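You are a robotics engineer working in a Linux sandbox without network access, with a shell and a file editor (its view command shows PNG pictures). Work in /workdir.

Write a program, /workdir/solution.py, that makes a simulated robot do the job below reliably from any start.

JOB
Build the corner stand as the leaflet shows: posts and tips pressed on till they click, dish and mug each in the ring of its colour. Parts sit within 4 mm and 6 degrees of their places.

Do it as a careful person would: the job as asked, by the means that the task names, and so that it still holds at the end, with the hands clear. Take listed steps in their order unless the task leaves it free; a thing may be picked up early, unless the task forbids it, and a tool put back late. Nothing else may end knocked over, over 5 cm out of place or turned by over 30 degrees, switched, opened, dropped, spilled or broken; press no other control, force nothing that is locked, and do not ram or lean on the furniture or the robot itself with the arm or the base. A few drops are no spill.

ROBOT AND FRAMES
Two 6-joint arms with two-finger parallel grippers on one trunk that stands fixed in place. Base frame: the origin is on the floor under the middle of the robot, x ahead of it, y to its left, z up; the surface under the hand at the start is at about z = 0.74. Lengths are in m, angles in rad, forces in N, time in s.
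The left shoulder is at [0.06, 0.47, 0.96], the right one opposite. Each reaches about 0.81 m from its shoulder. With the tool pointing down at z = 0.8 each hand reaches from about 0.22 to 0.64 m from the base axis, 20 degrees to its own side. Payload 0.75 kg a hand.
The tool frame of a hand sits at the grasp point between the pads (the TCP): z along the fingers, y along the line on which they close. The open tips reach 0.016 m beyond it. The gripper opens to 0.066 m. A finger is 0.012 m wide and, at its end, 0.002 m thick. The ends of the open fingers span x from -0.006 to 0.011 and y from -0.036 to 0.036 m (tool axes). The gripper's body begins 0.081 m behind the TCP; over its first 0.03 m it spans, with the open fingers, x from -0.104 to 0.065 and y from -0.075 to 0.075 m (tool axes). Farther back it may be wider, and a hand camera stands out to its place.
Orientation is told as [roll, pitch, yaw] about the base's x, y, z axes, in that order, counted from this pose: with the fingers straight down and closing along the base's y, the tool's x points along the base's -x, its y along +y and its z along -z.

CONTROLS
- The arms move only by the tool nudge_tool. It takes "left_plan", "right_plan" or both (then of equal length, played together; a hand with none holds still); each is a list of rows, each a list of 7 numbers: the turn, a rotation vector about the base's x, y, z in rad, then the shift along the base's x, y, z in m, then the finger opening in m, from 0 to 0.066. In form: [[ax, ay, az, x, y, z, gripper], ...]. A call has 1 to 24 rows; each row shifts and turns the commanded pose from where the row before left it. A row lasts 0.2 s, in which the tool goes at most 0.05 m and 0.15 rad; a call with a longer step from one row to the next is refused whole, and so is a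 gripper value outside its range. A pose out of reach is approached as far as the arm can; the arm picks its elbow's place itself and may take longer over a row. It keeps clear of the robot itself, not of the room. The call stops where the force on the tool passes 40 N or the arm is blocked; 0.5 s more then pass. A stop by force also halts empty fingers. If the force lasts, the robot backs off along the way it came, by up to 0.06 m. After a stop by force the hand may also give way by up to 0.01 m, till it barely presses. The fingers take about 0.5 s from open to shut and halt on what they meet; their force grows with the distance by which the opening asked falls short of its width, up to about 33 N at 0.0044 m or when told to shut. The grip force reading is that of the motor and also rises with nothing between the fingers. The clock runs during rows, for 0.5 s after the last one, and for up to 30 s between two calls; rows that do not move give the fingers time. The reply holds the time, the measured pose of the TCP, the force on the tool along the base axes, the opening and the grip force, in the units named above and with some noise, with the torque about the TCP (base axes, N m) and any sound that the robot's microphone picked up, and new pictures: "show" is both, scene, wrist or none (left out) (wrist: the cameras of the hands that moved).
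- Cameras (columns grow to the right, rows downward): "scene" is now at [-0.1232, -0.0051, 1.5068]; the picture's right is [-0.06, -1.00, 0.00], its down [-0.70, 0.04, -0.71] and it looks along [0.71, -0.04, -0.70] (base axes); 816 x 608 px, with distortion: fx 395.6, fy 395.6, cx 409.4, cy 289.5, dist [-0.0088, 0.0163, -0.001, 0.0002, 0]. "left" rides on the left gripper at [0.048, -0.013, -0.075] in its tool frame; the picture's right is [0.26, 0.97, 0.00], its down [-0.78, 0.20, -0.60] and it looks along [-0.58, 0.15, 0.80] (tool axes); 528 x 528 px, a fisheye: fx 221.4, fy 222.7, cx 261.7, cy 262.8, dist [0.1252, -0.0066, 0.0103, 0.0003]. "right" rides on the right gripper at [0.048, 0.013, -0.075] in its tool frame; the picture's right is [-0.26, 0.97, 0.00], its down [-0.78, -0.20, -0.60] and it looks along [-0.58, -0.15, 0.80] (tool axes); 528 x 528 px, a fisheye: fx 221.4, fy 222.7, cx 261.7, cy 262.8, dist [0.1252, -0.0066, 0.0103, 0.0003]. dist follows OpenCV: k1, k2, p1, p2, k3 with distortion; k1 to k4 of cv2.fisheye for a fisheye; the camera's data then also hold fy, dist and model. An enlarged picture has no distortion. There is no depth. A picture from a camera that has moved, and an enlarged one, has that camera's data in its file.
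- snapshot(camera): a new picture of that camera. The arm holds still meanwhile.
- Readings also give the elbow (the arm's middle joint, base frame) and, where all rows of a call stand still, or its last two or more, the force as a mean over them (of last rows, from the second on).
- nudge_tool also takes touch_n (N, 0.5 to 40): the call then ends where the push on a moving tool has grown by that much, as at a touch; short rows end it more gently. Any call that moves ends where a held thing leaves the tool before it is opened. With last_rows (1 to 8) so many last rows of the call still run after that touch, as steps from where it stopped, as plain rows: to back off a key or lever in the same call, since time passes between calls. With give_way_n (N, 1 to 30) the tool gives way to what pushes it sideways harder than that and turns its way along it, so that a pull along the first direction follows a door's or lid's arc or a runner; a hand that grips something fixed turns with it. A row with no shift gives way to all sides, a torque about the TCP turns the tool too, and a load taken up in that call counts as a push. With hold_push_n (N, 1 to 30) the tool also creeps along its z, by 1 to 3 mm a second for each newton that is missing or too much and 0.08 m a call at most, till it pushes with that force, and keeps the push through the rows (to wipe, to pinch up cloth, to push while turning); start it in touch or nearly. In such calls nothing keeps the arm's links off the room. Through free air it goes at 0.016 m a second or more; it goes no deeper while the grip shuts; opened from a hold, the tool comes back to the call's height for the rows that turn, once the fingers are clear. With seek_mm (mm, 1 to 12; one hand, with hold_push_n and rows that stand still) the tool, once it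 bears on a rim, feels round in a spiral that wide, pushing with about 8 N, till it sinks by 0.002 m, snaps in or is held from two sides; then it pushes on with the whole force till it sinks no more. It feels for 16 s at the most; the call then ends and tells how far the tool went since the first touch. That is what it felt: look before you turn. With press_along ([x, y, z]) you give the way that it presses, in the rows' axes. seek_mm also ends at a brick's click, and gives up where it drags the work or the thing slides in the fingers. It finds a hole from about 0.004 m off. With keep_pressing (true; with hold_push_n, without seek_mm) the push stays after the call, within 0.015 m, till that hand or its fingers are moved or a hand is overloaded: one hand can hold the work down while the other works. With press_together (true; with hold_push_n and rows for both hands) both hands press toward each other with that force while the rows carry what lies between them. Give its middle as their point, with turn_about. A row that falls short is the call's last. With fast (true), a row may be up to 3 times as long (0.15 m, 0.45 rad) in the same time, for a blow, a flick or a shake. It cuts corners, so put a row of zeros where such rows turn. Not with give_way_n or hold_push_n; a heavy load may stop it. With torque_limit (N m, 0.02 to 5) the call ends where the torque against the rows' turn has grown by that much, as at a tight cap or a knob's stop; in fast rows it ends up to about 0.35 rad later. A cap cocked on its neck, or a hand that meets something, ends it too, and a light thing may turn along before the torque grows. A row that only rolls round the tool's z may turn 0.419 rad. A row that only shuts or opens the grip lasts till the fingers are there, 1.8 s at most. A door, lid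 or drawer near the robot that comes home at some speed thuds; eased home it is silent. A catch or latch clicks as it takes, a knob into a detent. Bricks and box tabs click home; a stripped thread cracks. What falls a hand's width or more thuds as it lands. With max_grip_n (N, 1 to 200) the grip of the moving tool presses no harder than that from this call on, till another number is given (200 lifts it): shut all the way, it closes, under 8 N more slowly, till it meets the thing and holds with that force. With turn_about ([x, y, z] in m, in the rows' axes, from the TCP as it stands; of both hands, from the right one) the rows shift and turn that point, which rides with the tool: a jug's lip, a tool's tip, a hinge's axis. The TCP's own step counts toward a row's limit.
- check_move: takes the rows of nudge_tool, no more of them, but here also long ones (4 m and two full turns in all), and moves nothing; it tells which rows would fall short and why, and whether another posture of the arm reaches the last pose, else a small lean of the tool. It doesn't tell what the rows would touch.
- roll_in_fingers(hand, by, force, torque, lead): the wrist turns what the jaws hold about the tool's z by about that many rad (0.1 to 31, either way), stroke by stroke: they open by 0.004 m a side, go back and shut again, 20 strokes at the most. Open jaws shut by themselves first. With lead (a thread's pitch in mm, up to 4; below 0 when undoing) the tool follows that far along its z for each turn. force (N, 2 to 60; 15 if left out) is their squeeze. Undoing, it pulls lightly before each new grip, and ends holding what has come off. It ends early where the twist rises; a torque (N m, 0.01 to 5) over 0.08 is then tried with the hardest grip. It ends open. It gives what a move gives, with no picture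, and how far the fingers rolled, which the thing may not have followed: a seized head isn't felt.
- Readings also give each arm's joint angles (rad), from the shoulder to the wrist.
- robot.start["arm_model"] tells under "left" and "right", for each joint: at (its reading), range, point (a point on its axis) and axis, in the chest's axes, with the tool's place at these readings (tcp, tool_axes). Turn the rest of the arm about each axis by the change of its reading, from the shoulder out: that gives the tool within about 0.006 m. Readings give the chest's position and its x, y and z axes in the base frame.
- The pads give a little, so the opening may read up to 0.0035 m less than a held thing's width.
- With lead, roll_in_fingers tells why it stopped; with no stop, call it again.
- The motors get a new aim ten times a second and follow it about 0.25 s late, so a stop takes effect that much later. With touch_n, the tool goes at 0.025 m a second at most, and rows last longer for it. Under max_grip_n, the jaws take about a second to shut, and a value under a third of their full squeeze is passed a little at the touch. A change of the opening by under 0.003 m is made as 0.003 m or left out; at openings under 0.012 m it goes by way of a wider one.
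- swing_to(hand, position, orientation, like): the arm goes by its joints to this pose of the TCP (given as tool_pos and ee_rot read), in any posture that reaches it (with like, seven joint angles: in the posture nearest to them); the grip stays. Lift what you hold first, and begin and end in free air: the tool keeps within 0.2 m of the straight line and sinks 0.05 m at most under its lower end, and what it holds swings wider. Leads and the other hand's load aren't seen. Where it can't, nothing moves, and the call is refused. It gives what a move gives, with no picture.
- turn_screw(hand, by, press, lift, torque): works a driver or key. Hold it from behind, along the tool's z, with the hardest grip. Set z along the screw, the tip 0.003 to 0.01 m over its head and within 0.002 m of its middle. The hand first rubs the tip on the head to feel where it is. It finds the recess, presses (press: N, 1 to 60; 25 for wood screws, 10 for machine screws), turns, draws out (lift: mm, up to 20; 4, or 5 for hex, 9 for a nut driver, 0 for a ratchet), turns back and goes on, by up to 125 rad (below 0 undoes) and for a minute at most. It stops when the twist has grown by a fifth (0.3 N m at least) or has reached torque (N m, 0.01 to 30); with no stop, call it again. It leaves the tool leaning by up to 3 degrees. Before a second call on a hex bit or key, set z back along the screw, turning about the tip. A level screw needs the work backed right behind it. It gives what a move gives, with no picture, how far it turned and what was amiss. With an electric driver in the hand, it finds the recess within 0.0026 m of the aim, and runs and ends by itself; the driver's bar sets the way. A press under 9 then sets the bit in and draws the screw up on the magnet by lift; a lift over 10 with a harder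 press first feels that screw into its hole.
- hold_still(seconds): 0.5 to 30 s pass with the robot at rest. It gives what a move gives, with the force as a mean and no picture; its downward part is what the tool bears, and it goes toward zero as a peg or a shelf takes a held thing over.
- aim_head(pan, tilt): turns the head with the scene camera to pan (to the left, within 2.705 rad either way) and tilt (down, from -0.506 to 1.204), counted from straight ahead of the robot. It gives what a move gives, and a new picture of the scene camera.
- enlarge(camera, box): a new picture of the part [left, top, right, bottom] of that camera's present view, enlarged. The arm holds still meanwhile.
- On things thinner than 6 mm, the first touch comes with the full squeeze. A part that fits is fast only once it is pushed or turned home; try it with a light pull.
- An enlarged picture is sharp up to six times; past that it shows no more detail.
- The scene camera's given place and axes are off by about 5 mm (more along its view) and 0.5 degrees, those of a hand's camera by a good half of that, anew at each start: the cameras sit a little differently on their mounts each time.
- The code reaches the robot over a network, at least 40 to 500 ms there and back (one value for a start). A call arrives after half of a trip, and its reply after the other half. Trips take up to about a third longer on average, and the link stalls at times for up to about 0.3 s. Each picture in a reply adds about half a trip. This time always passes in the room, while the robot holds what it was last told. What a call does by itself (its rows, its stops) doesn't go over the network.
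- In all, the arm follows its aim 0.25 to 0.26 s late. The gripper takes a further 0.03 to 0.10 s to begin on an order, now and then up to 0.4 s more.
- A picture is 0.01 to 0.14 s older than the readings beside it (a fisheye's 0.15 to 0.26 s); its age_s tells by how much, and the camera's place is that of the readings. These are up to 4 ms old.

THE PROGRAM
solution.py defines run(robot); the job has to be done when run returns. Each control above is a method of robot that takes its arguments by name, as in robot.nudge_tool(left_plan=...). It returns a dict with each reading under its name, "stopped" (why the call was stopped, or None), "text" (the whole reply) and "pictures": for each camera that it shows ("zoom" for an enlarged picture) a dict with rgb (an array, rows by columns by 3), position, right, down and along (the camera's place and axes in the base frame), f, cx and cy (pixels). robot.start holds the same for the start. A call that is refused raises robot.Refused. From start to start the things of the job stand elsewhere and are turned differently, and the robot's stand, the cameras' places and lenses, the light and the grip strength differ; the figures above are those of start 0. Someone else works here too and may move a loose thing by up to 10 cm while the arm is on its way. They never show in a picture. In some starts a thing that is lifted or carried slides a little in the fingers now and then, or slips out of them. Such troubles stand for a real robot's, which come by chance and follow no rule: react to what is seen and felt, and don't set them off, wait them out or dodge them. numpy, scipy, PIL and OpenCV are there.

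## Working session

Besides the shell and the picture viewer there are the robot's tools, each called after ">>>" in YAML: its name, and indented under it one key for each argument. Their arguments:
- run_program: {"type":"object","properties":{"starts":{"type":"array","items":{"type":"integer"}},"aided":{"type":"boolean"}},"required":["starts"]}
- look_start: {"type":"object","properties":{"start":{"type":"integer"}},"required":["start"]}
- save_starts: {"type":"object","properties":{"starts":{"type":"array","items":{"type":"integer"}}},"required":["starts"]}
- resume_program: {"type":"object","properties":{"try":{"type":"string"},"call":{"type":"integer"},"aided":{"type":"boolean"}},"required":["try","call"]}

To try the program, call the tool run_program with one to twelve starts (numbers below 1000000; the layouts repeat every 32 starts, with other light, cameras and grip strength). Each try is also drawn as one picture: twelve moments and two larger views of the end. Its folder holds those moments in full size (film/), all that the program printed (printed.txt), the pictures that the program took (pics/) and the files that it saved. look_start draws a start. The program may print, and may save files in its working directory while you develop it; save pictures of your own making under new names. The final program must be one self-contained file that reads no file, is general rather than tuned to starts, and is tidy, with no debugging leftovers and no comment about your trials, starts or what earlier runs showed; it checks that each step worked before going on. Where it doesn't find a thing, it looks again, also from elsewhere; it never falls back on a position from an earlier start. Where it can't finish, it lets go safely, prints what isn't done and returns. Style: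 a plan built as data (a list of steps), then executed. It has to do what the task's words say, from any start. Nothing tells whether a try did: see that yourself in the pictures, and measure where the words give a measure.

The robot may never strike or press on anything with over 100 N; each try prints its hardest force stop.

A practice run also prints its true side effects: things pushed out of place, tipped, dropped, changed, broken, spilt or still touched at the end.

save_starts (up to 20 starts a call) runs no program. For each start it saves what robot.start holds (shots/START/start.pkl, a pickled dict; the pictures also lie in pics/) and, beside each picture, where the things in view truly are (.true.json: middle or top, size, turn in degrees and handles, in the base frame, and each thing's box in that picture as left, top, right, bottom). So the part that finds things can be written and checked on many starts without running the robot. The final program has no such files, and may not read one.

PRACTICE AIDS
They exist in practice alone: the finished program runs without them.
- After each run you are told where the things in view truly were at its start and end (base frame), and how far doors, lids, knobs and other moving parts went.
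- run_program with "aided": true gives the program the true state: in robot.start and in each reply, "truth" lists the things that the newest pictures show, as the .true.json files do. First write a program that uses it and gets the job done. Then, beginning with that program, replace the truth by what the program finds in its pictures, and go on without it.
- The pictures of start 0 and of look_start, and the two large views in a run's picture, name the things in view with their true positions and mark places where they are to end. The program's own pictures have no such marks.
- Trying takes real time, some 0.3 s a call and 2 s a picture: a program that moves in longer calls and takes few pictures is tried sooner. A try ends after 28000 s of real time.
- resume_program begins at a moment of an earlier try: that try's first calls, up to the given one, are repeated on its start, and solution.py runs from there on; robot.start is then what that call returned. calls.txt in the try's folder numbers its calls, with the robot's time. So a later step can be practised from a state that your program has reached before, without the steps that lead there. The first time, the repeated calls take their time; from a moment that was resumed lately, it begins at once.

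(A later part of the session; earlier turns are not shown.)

```bash
cd /workdir; cat src/e_arm.py src/g_routes.py
```

```text
# ----------------------------------------------------------------------------
# The arms
# ----------------------------------------------------------------------------

OPEN = 0.066
ROW_SHIFT, ROW_TURN, MAX_ROWS = 0.045, 0.135, 24
FINGERS_DOWN = about(Y, np.pi)

# Waist, shoulder, elbow, forearm roll, wrist and tool roll: all zero with the arm stretched straight ahead.
JOINT_AXES = (Z, Y, Y, X, Y, X)
JOINT_LOW = np.array([-2.0, -2.7, 0.45, -2.9, 0.22, -2.9])
JOINT_HIGH = np.array([2.0, -0.17, 2.7, 2.9, 2.12, 2.9])
SLACK = np.array([1.4, 11.0, 5.0, 2.2, 2.8, 1.8]) * 1e-3  # half of each joint's friction band, rad
STIFFNESS = np.array([76.0, 295.0, 295.0, 62.0, 125.0, 10.0])  # of each joint's motor, N m per rad


def leaning(heading, lean):
    """The tool's pose with the fingers leaning from straight down toward a heading."""
    return about(Z, heading) @ about(Y, -np.asarray(lean)) @ FINGERS_DOWN


class Linkage:
    """The kinematics of an arm."""

    def __init__(self, model, chest):
        joints = np.array([*np.array(model["point"])[[1, 3, 5]], model["tcp"]]) + chest
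        self.shoulder = joints[0]
        self.upper, self.fore, self.hand = norm(np.diff(joints, axis=0), axis=1)

    def frames(self, joints):
        """The frame at each joint, and last that of the tool."""
        frames = [pose(self.shoulder)]
        for axis, angle, length in zip(JOINT_AXES, joints.T, (0, self.upper, self.fore, 0, 0, self.hand)):
            frames.append(frames[-1] @ about(axis, angle) @ pose((length, 0, 0)))
        return frames[:-1] + [frames[-1] @ about(Y, np.pi / 2)]

    def tool(self, joints):
        return self.frames(joints)[-1]

    def joints(self, tools, least_bend=0.0):
        """The joint angles for poses of the tool; a pose out of reach is drawn in toward the shoulder."""
        x, y, z = (tools[..., :3, 3] - self.hand * tools[..., :3, Z] - self.shoulder).T
        cosine = (x * x + y * y + z * z - self.upper ** 2 - self.fore ** 2) / (2 * self.upper * self.fore)
        waist, bend = np.arctan2(y, x), np.arccos(np.clip(cosine, -1, np.cos(least_bend)))
        pitch = -np.arctan2(z, np.hypot(x, y)) - np.arctan2(np.sin(bend), self.upper / self.fore + np.cos(bend))
        wrist = about(Y, -pitch - bend) @ about(Z, -waist) @ tools @ about(Y, -np.pi / 2)
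        return np.stack([waist, pitch, bend, np.arctan2(wrist[..., 1, 0], -wrist[..., 2, 0]),
                         np.arccos(np.clip(wrist[..., 0, 0], -1, 1)),
                         np.arctan2(wrist[..., 0, 1], wrist[..., 0, 2])], -1)

    def jacobian(self, joints, point=(0, 0, 0)):
        """How a point of the tool moves and turns with each joint."""
        *frames, tool = self.frames(joints)
        axes = np.array([frame[:3, axis] for frame, axis in zip(frames, JOINT_AXES)])
        return np.vstack([np.cross(axes, apply(tool, point) - np.array(frames)[:, :3, 3]).T, axes.T])


class Arm:
    """One arm. Its `pose` is where the tool truly is: the readings, corrected by what the cameras saw."""

    def __init__(self, robot, name):
        self.robot, self.name, self.side = robot, name, 1 if name == "left" else -1
        self.linkage = Linkage(robot.start["arm_model"][name], np.array(robot.start["chest position"]))
        # The errors of the readings: in the joints, in the shoulder's place, in the tool's frame,
        # and one in the tool's frame that wanders as the arm moves.
        self.error, self.wander = np.zeros(21), spread(0.0012, 0.007)
        self.covariance = block_diag(np.diag(np.square([0.025, 0.01, 0.015, 0.06, 0.03, 0.03, 0.008, 0.008, 0.003])),
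                                     spread(0.003, 0.012), self.wander)
        self.hand, self.limbs = (Thing(kind, pose(), hand_solids(self.side, OPEN)) for kind in ("hand", "limbs"))
        self.held, self.clicked, self.joints, self.bad_postures = None, False, np.zeros(6), []
        self.read(robot.start)
        self.camera = Rig(inv(self.pose) @ camera_pose(robot.start["pictures"][name]))
        # The motors' aim lies beyond the joints by a sag, and by the friction band on the side last taken up.
        self.aim, self.sag, self.slack, self.opening = self.joints, np.zeros(6), np.zeros(6), OPEN

    @property
    def pose(self):
        return self.hand.pose

    def reading(self, name):
        return np.array(self.reply[f"{self.name}_{name}"], float)

    def read(self, reply):
        self.reply = reply
        self.clicked |= "snap" in str(reply.get("heard"))
        axes = Rotation.from_euler("xyz", self.reading("ee_rot")).as_matrix()
        joints = self.linkage.joints(pose(self.reading("tool_pos"), axes) @ FINGERS_DOWN)
        kept = np.exp(-norm(joints - self.joints))
        fade = np.r_[np.ones(15), np.full(6, kept)]
        self.error, self.covariance = fade * self.error, np.outer(fade, fade) * self.covariance
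        self.covariance[15:, 15:] += (1 - kept ** 2) * self.wander
        self.joints, self.gap = joints, float(self.reading("finger_gap"))
        before, self.hand.pose = self.pose, self.true_pose(joints)
        if self.held:
            self.held.pose = self.pose @ inv(before) @ self.held.pose
        self.hand.reshape(hand_solids(self.side, self.gap))
        self.limbs.reshape(limb_solids([frame[:3, 3] for frame in self.linkage.frames(joints + self.error[:6])[1:4]]))

    def tool_error(self):
        return twisted(pose(), self.error[9:15] + self.error[15:])

    def true_pose(self, joints):
        return pose(self.error[6:9]) @ self.linkage.tool(joints + self.error[:6]) @ self.tool_error()

    def joints_for(self, goals, least_bend=0.0):
        tools = pose(-self.error[6:9]) @ goals @ inv(self.tool_error())
        return self.linkage.joints(tools, least_bend + self.error[2]) - self.error[:6]

    def heading(self, point):
        x, y, _ = point - self.linkage.shoulder
        return np.arctan2(y, x)

    def bringing(self, frame, height):
        """The tool's pose that brings the held part to a height over a frame."""
        return raised(frame, height) @ inv(self.held.pose) @ self.pose

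    def error_slopes(self):
        axes = block_diag(self.pose[:3, :3], self.pose[:3, :3])
        return np.hstack([self.linkage.jacobian(self.joints + self.error[:6]), np.eye(6, 3), axes, axes])

    def doubt(self):
        """The covariance of the tool's true pose."""
        slopes = self.error_slopes()
        return slopes @ self.covariance @ slopes.T + spread(0.0002, 0.001)

    def looseness(self, slide):
        """The covariance of the held thing's pose; it slides between the pads more readily than across them."""
        axes, lever = self.pose[:3, :3], self.held.place - self.pose[:3, 3]
        carry = np.block([[axes, np.cross(axes.T, lever).T], [np.zeros((3, 3)), axes]])
        return carry @ np.diag(np.square([slide, 0.0007, slide, 0.025, 20 * slide, 0.025])) @ carry.T

    def learn(self, doubt_left):
        """Takes over a pose of the hand that was found in a picture."""
        slopes, doubt = self.error_slopes(), self.doubt()
        gain = self.covariance @ slopes.T @ inv(doubt)
        for _ in range(3):
            self.error = self.error + gain @ twist_between(self.true_pose(self.joints), self.pose)
        self.error[15:] += slopes[:, 15:].T @ twist_between(self.true_pose(self.joints), self.pose)
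        self.covariance = self.covariance - gain @ (doubt - doubt_left) @ gain.T

    def play(self, aims, free=True):
        """Leads the motors' aim through a list of joint angles."""
        rows, before = [], self.joints
        for aim in aims:
            twist = twist_between(self.linkage.tool(self.aim), self.linkage.tool(aim))
            count = int(max(norm(twist[:3]) / ROW_SHIFT, norm(twist[3:]) / ROW_TURN)) + 1
            rows += [[*map(float, np.roll(twist / count, 3)), float(self.opening)]] * count
            self.aim = aim
        for first in range(0, len(rows), MAX_ROWS):
            self.read(self.robot.nudge_tool(**{f"{self.name}_plan": rows[first:first + MAX_ROWS]}))
            stop = self.reply["stopped"] or next((key for key in self.reply if "out of reach" in key), None)
            if stop:
                self.aim, self.slack = self.joints + self.sag + self.strain(), np.zeros(6)
                raise Trouble(f"the {self.name} arm stopped: {stop}")
        if free:
            lag, moved = self.aim - self.joints - self.sag, self.joints - before
            excess = lag - np.where(moved * self.slack > 0.002, self.slack * SLACK, np.clip(lag, -SLACK, SLACK))
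            self.sag = self.sag + excess * (1.0 if norm(moved) > 0.15 else 0.5)

    def strain(self):
        """How far the motors' aim lies beyond the joints, going by the force that is read."""
        load = np.r_[self.reading("ft_force"), self.reading("torque")]
        return -self.linkage.jacobian(self.joints).T @ load / STIFFNESS

    def aims_along(self, path):
        """The aims that lead through a list of joint angles, with each joint's friction band taken up."""
        aims = []
        for joints, target in zip([self.joints, *path], path):
            self.slack = np.where(abs(target - joints) > 2e-4, np.sign(target - joints), self.slack)
            aims.append(target + self.sag + self.slack * SLACK)
        return aims

    def follow(self, path, free=True):
        """Goes through a list of joint angles and comes to rest gently."""
        *path, last, end = [self.joints, *path]
        self.play(self.aims_along([*path, last, *easing(last, end)][1:]), free)

    def move(self, goal, stride=0.02, free=True):
        """Goes to a true pose along a straight line."""
        twist = twist_between(self.pose, goal)
        count = int(max(norm(twist[:3]) / stride, norm(twist[3:]) / 0.08)) + 1
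        line = np.array([twisted(self.pose, twist * k / count) for k in range(1, count + 1)])
        path = self.joints_for(line, JOINT_LOW[2] - 0.05)
        if abs(np.diff([self.joints, *path], axis=0)).max() > 0.8:
            raise Trouble(f"the {self.name} wrist cannot follow a straight line here")
        self.follow(path, free)

    def settle(self, goal, point, across=0.0007, angle=0.025, tries=4):
        """Brings a point of the tool to where it would be at the goal, as nearly as a few small steps can."""
        tolerance = np.array([across, across, 0.002, angle, angle, angle])
        for _ in range(tries):
            miss = twist_between(self.pose @ pose(point), goal @ pose(point))
            if norm(miss[:2]) < across and (abs(miss) < tolerance).all():
                return
            jacobian = self.linkage.jacobian(self.joints + self.error[:6], point)
            step = self.least_step(jacobian / tolerance[:, None], miss / tolerance)
            self.play(easing(self.aim, np.where(step == 0, self.aim, self.aims_along([self.joints + step])[0])))

    def least_step(self, jacobian, miss):
        """The joints' step for a small miss; a joint turns back through its friction band only if it must."""
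        choices = []
        for still in itertools.product((False, True), repeat=2):
            moving, step = ~np.array([False, *still, False, False, False]), np.zeros(6)
            step[moving] = np.linalg.lstsq(jacobian[:, moving], miss, rcond=None)[0]
            scatter = moving * (0.0003 + 0.15 * abs(step) + 0.1 * SLACK * abs(np.sign(step) - self.slack))
            choices.append((norm(jacobian @ step - miss) ** 2 + norm(jacobian * scatter) ** 2, step))
        return min(choices, key=lambda choice: choice[0])[1]

    def press(self, goal, point, forces, least=0.0):
        """Presses down at a point of the tool with one force after the other, and keeps the tool straight over the goal.

        It ends early after a click, once the least force is reached, or where the tool sinks well below the goal.
        """
        def held():
            return self.joints_for(raised(goal, self.pose[2, 3] - goal[2, 3]))

        trim = np.zeros(6)
        for force in forces:
            levers = -self.linkage.jacobian(self.joints + self.error[:6], point)[Z]
            self.slack = np.clip(levers / 0.05, -1, 1) * (force > 0)
            aim = held() + self.sag + self.slack * SLACK + trim + force * levers / STIFFNESS
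            self.play(np.linspace(self.aim, aim, 4)[1:], free=False)
            LOG("press", self, force, goal)
            if (self.clicked and force >= least) or self.pose[2, 3] < goal[2, 3] - 0.007:
                return
            trim += 0.5 * (held() - self.joints)

    def grip(self, opening):
        self.opening = opening
        self.rest()

    def rest(self):
        self.play([self.aim], free=False)


def easing(start, end):
    return [start + share * (end - start) for share in (0.6, 0.9, 1.0)]


# ----------------------------------------------------------------------------
# Grasps, and routes from where a part is to its seat
# ----------------------------------------------------------------------------

# The ways to hold each round part: the width between the fingers, how far off the axis and how high they hold it,
# how far beyond the TCP, and what that costs.
HOLDS = {"post": [(0.018, 0, 0.068, 0.002, 0.0), (0.018, 0, 0.068, 0.011, 0.5)],
         "tip": [(0.02, 0, 0.0145, 0.009, 0.0), (0.02, 0, 0.012, 0.011, 0.5)],
         "dish": [(0.056, 0, 0.016, 0.009, 0.5), (WALL, 0.0265, 0.016, 0.009, 0.0), (WALL, -0.0265, 0.016, 0.009, 0.0)],
         "mug": [(0.048, 0, 0.052, 0.002, 0.0), (0.048, 0, 0.06, 0.011, 0.8)]}
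RELAY_COST = 5.0


class Grasp(NamedTuple):
    tool: np.ndarray    # the tool's pose in the part's frame
    width: np.ndarray   # of the part between the fingers
    cost: np.ndarray


class Route(NamedTuple):
    cost: float
    part: Thing
    arm: Arm
    tool: np.ndarray    # the tool's pose as it takes the part
    width: float
    ghosts: list        # if the part is only set aside: things that it is to keep clear of, though they are not there


def cheapest(routes):
    return min(routes, key=lambda route: route.cost)


def opening_for(width):
    return np.minimum(width + 0.02, OPEN) * (width > 0)


def grasps_of(kind):
    """All the grasps of a part: a round one is held by its sides or its wall, a shelf by its wall."""
    def fingers_at(point, heading, leans, depth, width, costs):
        return pose(point) @ leaning(heading, leans) @ pose((-0.003, 0, -depth)), np.full(len(leans), width), costs

    families = []
    for width, aside, height, depth, cost in HOLDS.get(kind, ()):
        leans = np.arange(-3.1, 3.15, 0.1) if kind in ("post", "tip") else np.arange(-0.3, 1.0 if aside else 1.5, 0.05)
        families.append(fingers_at((0, aside, height), 0, leans, depth, width, cost + np.minimum((leans - 0.35) ** 2, 1.5)))
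    if kind not in HOLDS:
        leans, wall = np.arange(-0.3, 0.75, 0.1), quadrant(WALL / 2)
        for start, end, share in ((0, 1, 0.42), (0, 1, 0.54), (-1, 0, 0.58), (-1, 0, 0.46), (4, 5, 0.5), (9, 10, 0.5)):
            along = wall[end] - wall[start]
            families += [fingers_at((*wall[start] + share * along, 0.022), np.arctan2(y, x), leans, 0.009, WALL, (leans - 0.2) ** 2)
                         for x, y in (along, -along)]
    return Grasp(*map(np.concatenate, zip(*families)))


def pushes_on(part):
    """The ways to press on a part's top with the shut fingers leaning so far that the outer side of one lies level."""
    leans, sides = np.array(list(itertools.product((1.04, 1.11, 1.18), (-1, 1)))).T
    backs = FINGER_BACK * np.c_[np.ones(6), -sides, np.ones(6)]
    return Grasp(pose(2 * part.middle) @ leaning(0, leans) @ about(Z, sides * np.pi / 2) @ pose(-backs),
                 np.zeros(6), 5 * (1.18 - leans))


def same_poses(kind, frame):
    """The poses in which a part looks as it does in this one, and in which the fingers can get round it."""
    return frame @ all_round(1 if kind not in ROUND else 24 if abs(frame[2, 2]) > 0.5 else 2)


def surface_points(solid, spacing):
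    points = []
    for a, b, c in solid.corners()[ConvexHull(solid.corners()).simplices]:
        count = int(max(norm(b - a), norm(c - a), norm(c - b)) / spacing * 1.5) + 1
        points += [a + (i * (b - a) + j * (c - a)) / count for i in range(count + 1) for j in range(count + 1 - i)]
    points = np.array(points)
    return np.vstack([solid.corners(), points[np.unique(points // spacing, axis=0, return_index=True)[1]]])


@functools.cache
def hand_points(side):
    """Points on the shut hand, how they move as it opens, and the distance that each is to keep."""
    parts = list(map(surface_points, hand_solids(side, 0), (0.005, 0.005, 0.012, 0.012, 0.02, 0.028, 0.02, 0.014)))
    points = np.vstack(parts)
    parting = np.repeat([-0.5, 0.5, -0.5, 0.5, 0, 0, 0, 0], list(map(len, parts)))
    return points, np.outer(parting, (0, 1, 0)), 0.08 * (FINGER[0][2] - points[:, Z])


class Terrain:
    """The things as seen from straight above: how high they reach, and how much room there is beside them."""

    CELL, LAYER = 0.0025, 0.003
    CORNER = REACH_LOW - 0.05

    def __init__(self, things):
        self.cells = np.stack(np.meshgrid(*map(np.arange, self.CORNER, REACH_HIGH + 0.1, [self.CELL] * 2), indexing="ij"), -1)
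        self.height = heights(things, self.cells.reshape(-1, 2))[0].reshape(self.cells.shape[:2])
        levels = np.arange(TABLE_TOP + 1e-4, self.height.max() + self.LAYER, self.LAYER)
        self.beside = np.array([cv2.distanceTransform((self.height < z).astype(np.uint8), cv2.DIST_L2, 5).clip(0, 255)
                                .astype(np.uint8) for z in levels])

    def room_at(self, points):
        """How far each point could be moved sideways before it met something."""
        row, column = np.moveaxis(np.clip((points[..., :2] - self.CORNER) / self.CELL + 0.5, 0,
                                          np.array(self.height.shape) - 1).astype(int), -1, 0)
        layer = np.clip((points[..., Z] - TABLE_TOP) / self.LAYER + 1, 0, len(self.beside) - 1).astype(int)
        return np.where(points[..., Z] > self.height[row, column], self.beside[layer, row, column] - 0.5, -1) * self.CELL

    def room(self, arm, joints, opening, under=0.001, load=np.zeros((0, 3))):
        """The room round an arm in each posture, with some points that it carries and a gap kept under it all."""
        points, parting, margins = hand_points(arm.side)
        _, _, elbow, wrist, *_ = arm.linkage.frames(joints + arm.error[:6])
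        forearm = np.linspace(elbow[:, :3, 3], wrist[:, :3, 3], 12, axis=1)
        tools = arm.true_pose(joints)
        points = np.hstack([apply(tools, points + np.multiply.outer(opening, parting)), apply(tools, load), forearm])
        margins = np.r_[margins, np.zeros(len(load)), np.full(12, 0.05)]
        return (self.room_at(points - np.outer(margins + under, UP)) - margins).min(1)

    def free_spots(self, radius):
        """Places among the things, and so surely over the table, where the floor is level and clear all round."""
        outline = self.cells[self.height > TABLE_TOP + 0.001]
        sides = ConvexHull(outline).equations
        disc = cv2.getStructuringElement(cv2.MORPH_ELLIPSE, (2 * int(radius / self.CELL) + 1,) * 2)
        free = ((cv2.dilate(self.height, disc) - cv2.erode(self.height, disc) < 0.001) & (self.height < TABLE_TOP + 0.007)
                & (self.cells @ sides[:, :2].T + sides[:, 2] < -0.02).all(-1))
        spots, depths = np.dstack([self.cells, self.height])[free], cv2.distanceTransform(free.astype(np.uint8), cv2.DIST_L2, 5)[free]
        chosen = []
        while len(spots):
            chosen.append(spots[depths.argmax()])
            apart = norm(spots - chosen[-1], axis=1) > 0.045
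            spots, depths = spots[apart], depths[apart]
        return chosen

    def path(self, arm, goal, opening):
        """Joint angles that lead straight up, across at the least safe height, and straight down to the goal."""
        load = np.zeros((0, 3))
        if arm.held:
            load = apply(inv(arm.pose) @ arm.held.pose, np.vstack([surface_points(s, 0.012) for s in arm.held.solids]))
        for height in max(arm.pose[2, 3], goal[2, 3]) + np.arange(0, 0.4, 0.025):
            up, down = (arm.joints_for(raised(end, np.linspace(0, height - end[2, 3], int((height - end[2, 3]) / 0.025) + 2)),
                                       JOINT_LOW[2]).clip(JOINT_LOW - 0.1, JOINT_HIGH) for end in (arm.pose, goal))
            across = np.linspace(up[-1], down[-1], int(max(abs(down[-1] - up[-1]) / (0.045, 0.06, 0.1, 0.12, 0.12, 0.12))) + 2)
            path = np.vstack([up[1:], across[1:], down[-2::-1]])
            if self.room(arm, across, opening, 0.025, load).min() > 0.025 and abs(np.diff(path, axis=0)).max() < 0.6:
                return path
        raise Trouble(f"the {arm.name} arm has no free way")


class Planner:
    """Chooses the arm, the grasp and any stops on the table by which a part gets to its seat."""

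    def __init__(self, scene, part, seat, ghosts=(), leniency=0.0):
        self.arms, self.part, self.seats = scene.arms, part, same_poses(part.kind, seat)
        self.grasps, self.ghosts, self.leniency = grasps_of(part.kind), ghosts, leniency
        others = [thing for thing in scene.things if thing is not part]
        self.now = Terrain(others)
        self.later = Terrain([*others, *ghosts]) if ghosts else self.now

    def costs(self, terrain, arm, frames, grasps, leniency):
        """How awkward it is to hold the part in each frame by each grasp; infinite where it can't be done."""
        tools, openings = (frames[:, None] @ grasps.tool).reshape(-1, 4, 4), np.tile(opening_for(grasps.width), len(frames))
        wrists = tools[:, :2, 3] - arm.linkage.hand * tools[:, :2, Z]
        usable = np.flatnonzero((tools[:, 2, Z] < -0.25) & (norm(wrists, axis=1) > WRIST_TO_TRUNK))
        costs = np.full(len(tools), np.inf)
        margin = np.array([0.0, 0.02, 0.05, 0.15, 0.08, 0.15]) * (1 - leniency)
        for height in (0.025, 0.0):
            joints = arm.joints_for(raised(tools[usable], height)).reshape(-1, 6)
            within = ((joints > JOINT_LOW + margin) & (joints < JOINT_HIGH - margin)).all(1)
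            usable, joints = usable[within], joints[within]
        for some in np.array_split(np.arange(len(usable)), len(usable) // 300 + 1) if len(usable) else ():
            room = terrain.room(arm, joints[some], openings[usable[some]], 0.001 - 0.002 * leniency)
            _, _, bend, roll, wrist, spin = joints[some].T
            costs[usable[some]] = np.where(
                room < 0.003 - 0.002 * leniency, np.inf,
                (0.006 / room.clip(0.001, 0.02)) ** 2 + (np.maximum(0.95 - bend, 0) / 0.33) ** 2
                + (np.maximum(0.7 - wrist, 0) / 0.35) ** 2 + 0.6 * roll ** 2 + 0.08 * spin ** 2
                + sum(1.5 * np.exp(-(norm(joints[some] - bad, axis=1) / 0.4) ** 2) for bad in arm.bad_postures))
        return costs.reshape(len(frames), len(grasps.tool))

    def direct(self):
        """For each arm and grasp: the cost of going straight to the seat."""
        return {arm: self.costs(self.later, arm, self.seats, self.grasps, self.leniency).min(0) + self.grasps.cost
                for arm in self.arms}

    def relays(self):
        """Poses in which the part may be put down, the cost of going on from each, and the cost for each arm
        and grasp of going by way of them."""
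        kind = self.part.kind
        attitudes = [pose()] if kind in ROUND else list(upright(kind, 12))
        if self.part.pose[2, 2] < 0.5 and kind in LYING_RADIUS:
            attitudes += list(lying(kind, 12))
        spots = np.repeat(self.later.free_spots(0.7 * self.part.size + 0.01), len(attitudes), axis=0)
        if not len(spots):
            raise Trouble(f"there is no room to put the {kind} down")
        stops = [same_poses(kind, pose(spot) @ attitude) for spot, attitude in zip(spots, itertools.cycle(attitudes))]
        sizes = [len(stop) for stop in stops]
        hard_to_see = 1.5 * (kind == "tip") * (spots[:, Z] < TABLE_TOP + 0.002)  # wood on wood
        reach = {arm: np.minimum.reduceat(self.costs(self.later, arm, np.vstack(stops), self.grasps, self.leniency),
                                          np.cumsum(sizes) - sizes) for arm in self.arms}
        relayed = self.direct
        for _ in range(3):
            rest = RELAY_COST + hard_to_see + np.min([(reach[arm] + np.minimum(self.direct[arm], relayed[arm])).min(1)
                                                      for arm in self.arms], axis=0)
            relayed = {arm: (reach[arm] + rest[:, None]).min(0) + self.grasps.cost for arm in self.arms}
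        return np.vstack(stops), np.repeat(rest, sizes), relayed

    def best(self, frame, grasps, onward, terrain):
        """The best of some grasps of the part in a frame, given for each arm and grasp the cost of going on."""
        frames, routes = same_poses(self.part.kind, frame), []
        for arm in self.arms:
            costs = self.costs(terrain, arm, frames, grasps, self.leniency) + onward[arm]
            which, grasp = np.unravel_index(costs.argmin(), costs.shape)
            routes.append(Route(costs.min(), self.part, arm, frames[which] @ grasps.tool[grasp], grasps.width[grasp], self.ghosts))
        return cheapest(routes)

    def pick(self, onward, terrain):
        return self.best(self.part.pose, self.grasps, onward, terrain)

    def push(self):
        pushes = pushes_on(self.part)
        return self.best(self.seats[0], pushes, dict.fromkeys(self.arms, pushes.cost), self.now)

    def straight(self):
        return self.pick(self.direct, self.now)

    def relayed(self):
        return self.pick(self.relays[2], self.now)

    def hemmed_in(self):
        """Whether the part will be hard to take once the ghosts are there."""
        anywhere = dict.fromkeys(self.arms, self.grasps.cost)
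        return self.pick(anywhere, self.later).cost > self.pick(anywhere, self.now).cost + RELAY_COST

    def place(self, arm, to_seat):
        """Where a held part is to go next: its pose there and, unless that is its seat, how far over it it is let go."""
        def costs_at(frames):
            return self.costs(self.later, arm, frames, grasp, 1.0)[:, 0]

        grasp = Grasp((inv(self.part.pose) @ arm.pose)[None], np.array([arm.gap]), 0.0)
        seat_costs = costs_at(self.seats) + (0 if to_seat else np.inf)
        if seat_costs.min() > RELAY_COST + 3:
            stops, rest, _ = self.relays
            for fall in (0.0, 0.008, 0.016, 0.03):
                costs = costs_at(raised(stops, fall)) + np.minimum(rest, 100) + 200 * bool(fall)
                if costs.min() < seat_costs.min():
                    return stops[costs.argmin()], fall
        if np.isinf(seat_costs.min()):
            raise Trouble(f"there is no place for the {self.part.kind}")
        return self.seats[seat_costs.argmin()], None
```

```bash
cd /workdir; cat src/a_geom.py src/c_shapes.py; cat dev/runner.py dev/brief.sh
```

```text
"""Builds the corner stand as its leaflet shows.

The job is a list of steps (leaflet_plan) that a Builder carries out in order. Every thing is found by laying a
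model of its edges on the pictures; the same pictures show where the soft arms truly are. After each move the
program checks what came of it, and where something is amiss it looks over the table again and plans anew.
"""

import collections
import functools
import itertools
from typing import NamedTuple

import cv2
import numpy as np
from scipy.linalg import block_diag
from scipy.ndimage import gaussian_filter1d
from scipy.spatial import ConvexHull
from scipy.spatial.transform import Rotation


class Trouble(Exception):
    """A step did not go as planned."""


# ----------------------------------------------------------------------------
# Poses (4 x 4 matrices in the base frame)
# ----------------------------------------------------------------------------

X, Y, Z = range(3)
UP = np.array([0.0, 0.0, 1.0])
CUBE = np.array(list(itertools.product((-1, 1), repeat=3)))
DISC = np.mgrid[-1:1:51j, -1:1:51j].reshape(2, -1).T
inv, norm = np.linalg.inv, np.linalg.norm


def turn(vector):
    return cv2.Rodrigues(np.array(vector, float))[0]


def pose(position=(0, 0, 0), axes=np.eye(3)):
    frames = np.zeros(np.shape(position)[:-1] + (4, 4)) + np.eye(4)
    frames[..., :3, :3], frames[..., :3, 3] = axes, position
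    return frames


def about(axis, angles):
    """Turns about the X, Y or Z axis."""
    frames = np.zeros(np.shape(angles) + (4, 4)) + np.eye(4)
    a, b = (axis + 1) % 3, (axis + 2) % 3
    frames[..., a, a] = frames[..., b, b] = np.cos(angles)
    frames[..., b, a], frames[..., a, b] = np.sin(angles), -np.sin(angles)
    return frames


def all_round(count):
    return about(Z, np.arange(count) * 2 * np.pi / count)


def raised(frames, height):
    return pose(np.multiply.outer(height, UP)) @ frames


def apply(frames, points):
    points = np.asarray(points, float)
    if frames.ndim == 2:
        return points @ frames[:3, :3].T + frames[:3, 3]
    return points @ np.swapaxes(frames[:, :3, :3], 1, 2) + frames[:, None, :3, 3]


def twisted(frame, twist):
    """The frame shifted by twist[:3] and turned by twist[3:] about its origin."""
    return pose(frame[:3, 3] + twist[:3], turn(twist[3:]) @ frame[:3, :3])


def twist_between(start, goal):
    return np.r_[goal[:3, 3] - start[:3, 3], Rotation.from_matrix(goal[:3, :3] @ start[:3, :3].T).as_rotvec()]


def unit(vectors):
    vectors = np.asarray(vectors, float)
    return vectors / np.maximum(norm(vectors, axis=-1, keepdims=True), 1e-12)


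def swing(a, b):
    """The shortest turn that takes direction a to direction b."""
    axis = np.cross(a, b)
    return turn(unit(axis) * np.arctan2(norm(axis), np.dot(a, b)))


def spread(shift, tilt, height=None, yaw=None):
    """The covariance of a twist."""
    return np.diag(np.array([shift, shift, shift if height is None else height,
                             tilt, tilt, tilt if yaw is None else yaw]) ** 2)




# ----------------------------------------------------------------------------
# The things of the job. A thing's origin lies in its underside: on the axis of
# a round one, and at the square corner of the base and the shelves.
# ----------------------------------------------------------------------------

TABLE_TOP = 0.74
SLAB_TOP, POST_RISE, SHELF_FLOOR, STUD_FOOT, WALL = 0.020, 0.085, 0.014, 0.017, 0.003
PEGS = [(0.014, 0.014), (0.014, 0.1235), (0.1235, 0.014)]
RING = (0.064, 0.064)


def quadrant(inset):
    """The outline of the base and the shelves, moved inward by inset."""
    points = np.vstack([(0, 0), 0.1403 * about(Z, np.linspace(0, np.pi / 2, 13))[:, :2, X]])
    after = unit(np.roll(points, -1, 0) - points)[:, ::-1] * [-1, 1]
    before = np.roll(after, 1, 0)
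    return points + inset * (after + before) / (1 + (after * before).sum(1, keepdims=True))


def oblong(inset):
    """The outline of a tray, moved inward by inset."""
    corners = np.array([(1, 1), (-1, 1), (-1, -1), (1, -1)]) * (0.159, 0.083)
    angles = np.add.outer(np.arange(4), (0, 0.5, 1)).ravel() * np.pi / 2
    return np.repeat(corners, 3, 0) + (0.012 - inset) * about(Z, angles)[:, :2, X]


def slab(material, outline, sections, hollow=None):
    """A block through an outline at several (inset, height)."""
    loops = [level(outline(inset), z)[np.r_[0:len(outline(0)), 0]] for inset, z in sections]
    return Block(np.vstack(loops), material, loops, hollow)


def turned(material, profile, centre=(0.0, 0.0)):
    return Lathe([(r, z, material) for r, z in profile], centre)


def cup(colour, outer, inner, height):
    return Lathe([(0, 0.002, None), (outer, 0.002, colour), (outer, height, colour), (inner, height, colour),
                  (inner, 0.005, f"{colour} inside"), (0, 0.005, f"{colour} inside")])


def shelf(colour, outer, inner, stud_radius, stud_top):
    hollow = slab("white", quadrant, [(WALL, SHELF_FLOOR), (WALL, 0.07)])
    ring = [(outer, SHELF_FLOOR), (outer, 0.0193), (inner, 0.0193), (inner, SHELF_FLOOR)]
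    stud = [(0, 0), (0.01, 0), (0.01, STUD_FOOT), (stud_radius, STUD_FOOT), (stud_radius, stud_top), (0, stud_top)]
    return [slab("white", quadrant, [(0, 0.0105), (0, 0.0257)], hollow), turned(colour, ring, RING),
            *[turned("white", stud, peg) for peg in PEGS]]


SHEET = np.array([(0.142, 0.21, 0.265), (0, 0.21, 0.003), (0, -0.21, 0.003), (0.142, -0.21, 0.265)])
SHAPES = {
    "table": [box((-0.2, 0.6), (-0.65, 0.65), (-0.03, 0), "table")],  # from midway between the trays
    "tray": [slab("tray", oblong, [(0.006, 0), (0, 0.005), (0, 0.007), (0.0045, 0.011)],
                  hollow=slab("tray", oblong, [(0.007, 0.005), (0.007, 0.06)]))],
    "tray pin": [turned("tray", [(0.005, 0), (0.005, 0.009), (0, 0.009)])],
    "leaflet": [Block(np.vstack([SHEET, SHEET + (0.0002, 0, 0)]), "paper", [SHEET])],
    "base": [slab("marble", quadrant, [(0, 0.003), (0, 0.0194)]),
             *[turned("steel", [(0.005, 0.0194), (0.005, 0.032), (0, 0.032)], peg) for peg in PEGS]],
    "soap shelf": shelf("blue", 0.0334, 0.0302, 0.005, 0.029),
    "mug shelf": shelf("green", 0.0294, 0.0262, 0.004, 0.026),
    "post": [Lathe([(0, 0, None), (0.009, 0, "steel"), (0.009, 0.0123, "steel"), (0.009, POST_RISE, "bamboo"),
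                    (0.004, POST_RISE, "end grain"), (0.004, 0.0925, "mirrored bamboo"),
                    (0.0025, 0.094, "steel"), (0, 0.094, "steel")])],
    "tip": [Lathe([(0, 0, None), (0.0045, 0, "hole"), (0.009, 0, "end grain"), (0.009, 0.007, "bamboo"),
                   (0.0099, 0.014, "bamboo"), (0.0079, 0.0194, "bamboo"), (0, 0.022, "end grain")])],
    "dish": [cup("blue", 0.028, 0.025, 0.0232)],
    "mug": [cup("green", 0.0237, 0.0208, 0.0747)]}
STOCK = {"tray": 2, "leaflet": 1, "soap shelf": 1, "mug shelf": 1, "base": 1, "post": 6, "mug": 1, "dish": 1, "tip": 3}
ROUND = ("post", "tip", "dish", "mug")
FLAT = ("base", "soap shelf", "mug shelf")
PARTS = FLAT + ROUND
LYING_RADIUS = {"post": 0.009, "tip": 0.0095, "mug": 0.024}


def upright(kind, count):
    """Poses of a thing that stands with its middle over the origin, turned all round."""
    return all_round(count) @ pose(-Thing(kind, pose()).middle * (1, 1, 0))


def lying(kind, count):
    """Poses of a round thing that lies with its middle over the origin, turned all round."""
    return raised(all_round(count) @ about(Y, np.pi / 2) @ pose(-Thing(kind, pose()).middle), LYING_RADIUS[kind])


# ----------------------------------------------------------------------------
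# The robot's own shape
# ----------------------------------------------------------------------------

# Sections through a finger in the tool's frame: its extent in x, its extent outward from the gap, and z.
FINGER = [((-0.0015, 0.0082), (0.0005, 0.0023), 0.0155), ((-0.0138, 0.0156), (0.0037, 0.017), -0.02),
          ((-0.029, 0.029), (0.006, 0.028), -0.05), ((-0.029, 0.029), (0.007, 0.029), -0.08)]
FINGER_BACK = np.array([0.003, 0.006, 0.003])  # a point on the flat outer side of a shut finger
WRIST_TO_TRUNK = 0.195  # the least distance of a wrist from the trunk's axis


def finger_sections(side, gap):
    return [np.array([(x, side * (gap / 2 + y), z) for x in xs for y in ys]) for xs, ys, z in FINGER]


def fingertips(gap, material):
    return [Block(np.vstack([end, root]), material, [np.array([root[3], end[3], end[2], end[0], root[0]])])
            for end, root, *_ in (finger_sections(side, gap) for side in (-1, 1))]


def hand_solids(side, gap):
    camera = -0.013 * side
    return [*fingertips(gap, "robot"),
            *[Block(np.vstack(finger_sections(finger, gap)[1:]), "robot") for finger in (-1, 1)],
            box((-0.02, 0.02), (-0.076, 0.076), (-0.108, -0.079), "robot"),
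            box((-0.035, 0.035), (-0.038, 0.038), (-0.23, -0.09), "robot"),
            box((-0.115, -0.035), (-0.024, 0.024), (-0.147, -0.098), "robot"),
            box((0.044, 0.064), (camera - 0.01, camera + 0.01), (-0.092, -0.072), "robot")]


def limb_solids(joints):
    return [Block(np.vstack([a + 0.028 * CUBE, b + 0.028 * CUBE]), "robot") for a, b in zip(joints, joints[1:])]
import sys,time,io,traceback; sys.path.insert(0,'/workdir/dev')
import core
from core import *
from tiptruth import tips_on_shelf
class P(pickle.Pickler):
    def persistent_id(s,o): return 'robot' if isinstance(o,Rec) else None
def run(robot):
    cv2.setNumThreads(1)
    cfg=json.load(open('/workdir/dev/cfg.json')); rec=Rec(robot); out=open('dev.log','w'); t0=time.time(); S=dict(n=0,truth=[],base=0)
    def say(*a): print('%3d %4.0f'%(rec.n+S['base'],time.time()-t0),*a,file=out,flush=True)
    put=rec._put
    def _put(name,kw,r):
        if r.get('truth') and r.get('pictures'): S['truth']=r['truth']
        if r.get('heard'): say('   heard',r['heard'])
        if r.get('stopped'): say('   STOPPED',r['stopped'])
        put(name,kw,r); rec._last=r
    rec._put=_put
    NAMES={'marble stand base':'base','bamboo post':'post','post tip':'tip','round soap dish':'dish','tooth mug':'mug'}
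    def err(t):
        if t is None: return None
        c=[(np.array(u['centre']),u) for u in S['truth'] if NAMES.get(u['name'],u['name'])==t.kind]
        if not c: return None
        mid=apply(t.pose,{'base':(.07,.07,.016),'soap shelf':(.07,.07,.0145),'mug shelf':(.07,.07,.013),'dish':(0,0,.0115),'mug':(0,0,.037)}.get(t.kind,t.middle))
        p,u=min(c,key=lambda a:norm(a[0]-mid)); return mid-p,u
    def LOG(tag,*a):
        if tag=='camera': say(tag,a[0],mm(a[1]),'q%.2f'%a[2][0])
        elif tag=='found':
            if a[1]>0.2: e=err(a[2]); say(tag,a[0],'%.2f'%a[1],a[2].centre.round(3),'axis',a[2].pose[:3,2].round(1),mm(e[0]) if e else '')
        elif tag=='recheck':
            if a[1]<0.45: say(tag,a[0].kind,'q%.2f share%.2f'%a[1:])
        elif tag=='look':
            sc,arm,part,views,subjects,starts,q=a; S['n']+=1; E=all_edges(views,sc.bodies,subjects)
            for e in E: e.search(3)
            if cfg.get('dump'):
                keep=[(v.rgb,v.gradients) for v in views]
                for v in views: v.rgb=cv2.imencode('.png',v.rgb.astype(np.uint8))[1]; v.gradients={}
                with open('look%03d.pk'%S['n'],'wb') as f: P(f).dump((sc,arm,part,views,subjects))
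                for v,(a_,b_) in zip(views,keep): v.rgb,v.gradients=a_,b_
            ims=[draw(v,E) for v in views]; ims=[cv2.resize(im,(int(im.shape[1]*528/im.shape[0]),528)) for im in ims]
            cv2.imwrite('dbg%03d_%s.jpg'%(S['n'],part.kind.replace(' ','') if part else 'x'),np.hstack(ims)[...,::-1],[1,92])
            e=err(part); eb=err((sc.of_kind('base') or [None])[0])
            rel=''
            if part and part.in_hand: rel=' inhand '+str(mm(twist_between(inv(starts[arm.hand])@starts[part],inv(arm.pose)@part.pose)))
            elif part: rel=' part '+str(mm(twist_between(starts[part],part.pose)[:3]))
            say('  look#%d'%S['n'],'q',np.round(q,2),'hand',mm(twist_between(starts[arm.hand],arm.pose)),rel,*(['err',mm(e[0]-eb[0]),'tilt',e[1]['tilt']] if e and eb else []))
        elif tag=='route':
            r=a[1]; g=inv(r.part.pose)@r.tool; say('ROUTE',r.part.kind+'(aside)'*bool(r.ghosts),'on the x',r.arm.name,'cost %.1f lean %.2f w%.0f'%(r.cost,np.arccos(np.clip(-r.tool[2,2],-1,1)),r.width*1e3),r.part.place.round(3),r.arm.joints_for(r.tool).round(2))
        elif tag=='push': r=a[0]; say(' PUSH',r.part.kind,r.arm.name,'cost %.1f lean %.2f'%(r.cost,np.arccos(-r.tool[2,2])),r.arm.joints_for(r.tool).round(2))
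        elif tag=='grasp': arm,part,g=a; say('  grasp miss',mm(twist_between(part.pose@g,arm.pose)))
        elif tag=='deliver': arm,f,seated=a; say(' deliver','seat' if seated else 'stop',f[:3,3].round(3),'gap %.1f'%(arm.gap*1e3),arm.joints_for(f@inv(arm.held.pose)@arm.pose).round(2))
        elif tag in('hover','down'): part,seat=a[-2:]; say('  '+tag,mm(twist_between(seat,part.pose)))
        elif tag=='press': arm,f,st=a; say('  press',f,mm(twist_between(st,arm.pose)),'F',arm.reading('ft_force'))
        elif tag=='state':
            b=a[0]
            keep,b.troubles=b.troubles,None
            with open('state%03d.pk'%(rec.n+S['base']),'wb') as f: P(f).dump((b,rec.start))
            b.troubles=keep
            if cfg.get('steps') and 13-len(b.to_do())>=cfg['steps']: raise SystemExit
        elif tag=='truth':
            if S['truth'] or a: say('  TRUTH',tips_on_shelf(rec.snapshot(camera='scene')),*a)
        else: say(tag,*a)
    core.LOG=LOG; core.print=lambda *a:(say('PRINT',*a),print(*a))
    if cfg.get('patch'): exec(open('/workdir/dev/patch.py').read(),core.__dict__)
    try:
        if robot.start.get('time')==0: core.run(rec)
        else:
            def when(run,call): return next(float(l.split()[1]) for l in open(glob.glob('/workdir/runs/%s*/calls.txt'%run)[0]) if l.split()[0]==str(call))
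            cfg['resume']=min(cfg['resume'],key=lambda c:abs(when(c[0],c[-1])-robot.start['time'])); S['base']=cfg['resume'][1]; say('resumed',cfg['resume'])
            u=pickle.Unpickler(open(glob.glob('/workdir/runs/%s/state%03d.pk'%tuple(cfg['resume'][:2]))[0],'rb')); u.persistent_load=lambda p:rec
            b,rec.start=u.load(); upgrade(b); S['base']=cfg['resume'][-1]; cfg['rec']=rec; cfg['now']=robot.start; b.troubles=(Trouble,rec.Refused); (core.experiment(b,cfg) if cfg.get('experiment') else b.build())
    except SystemExit: pass
    except Exception:
        say(traceback.format_exc()); print('CRASH',traceback.format_exc()[-300:])
    say('end')
#!/bin/bash
# brief.sh RUNPREFIX : compact log
for d in $(ls -d /workdir/runs/$1 2>/dev/null || ls -d /workdir/runs/$1*); do echo "== $d"; python3 - $d <<'PY'
import sys,re
last=''; out=[]; qs=[]
def flush():
    global qs
    if out: print(' | '.join(out)+('  minq %.2f/%.2f n%d'%(min(q[0] for q in qs),min(q[1] for q in qs),len(qs)) if qs else '')); out.clear()
    qs=[]
L=open(sys.argv[1]+'/dev.log').read().split('\n')
for i,l in enumerate(L):
    m=re.match(r'\s*(\d+)\s+(\d+)\s+(.*)',l)
    if not m:
        if l: flush(); print(l)
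        continue
    n,t,r=m.groups(); r=re.sub(r'\s+',' ',r).replace('[ ','[')
    if r.startswith('look#'):
        q=re.search(r"q \[([^\]]+)\]",r).group(1).split(); qs.append([float(x) for x in q]); last=r.split()[0][4:]
    elif r.startswith('ROUTE'): flush(); m=re.match(r'ROUTE (.*) on the .* (left|right) cost ([\d.]+) lean (\S+)',r); out.append('%s t%s %s %s %s c%s l%s'%(n,t,last,*[g for g in (m[1],m[2][0],m[3],m[4])]))
    elif r.startswith('PUSH'): out.append('PUSH '+r.split()[2][0]+r.split()[6])
    elif r.startswith('deliver'): out.append(r.split()[1])
    elif r.startswith('down'): v=re.search(r'\[([^\]]*)\]',r).group(1).split(); out.append('d(%.1f,%s)'%((float(v[0])**2+float(v[1])**2)**.5,v[2]))
    elif r.startswith('heard'):
        nx=re.search(r'press ([\d.]+)',L[i+1]); out.append(r[6:]+('@'+nx[1] if nx else ''))
    elif r.startswith(('PRINT','STOPPED','Traceback','end','ASIDE')): out.append('**%s %s %s'%(n,last,r)); flush()
flush()
PY
done
```

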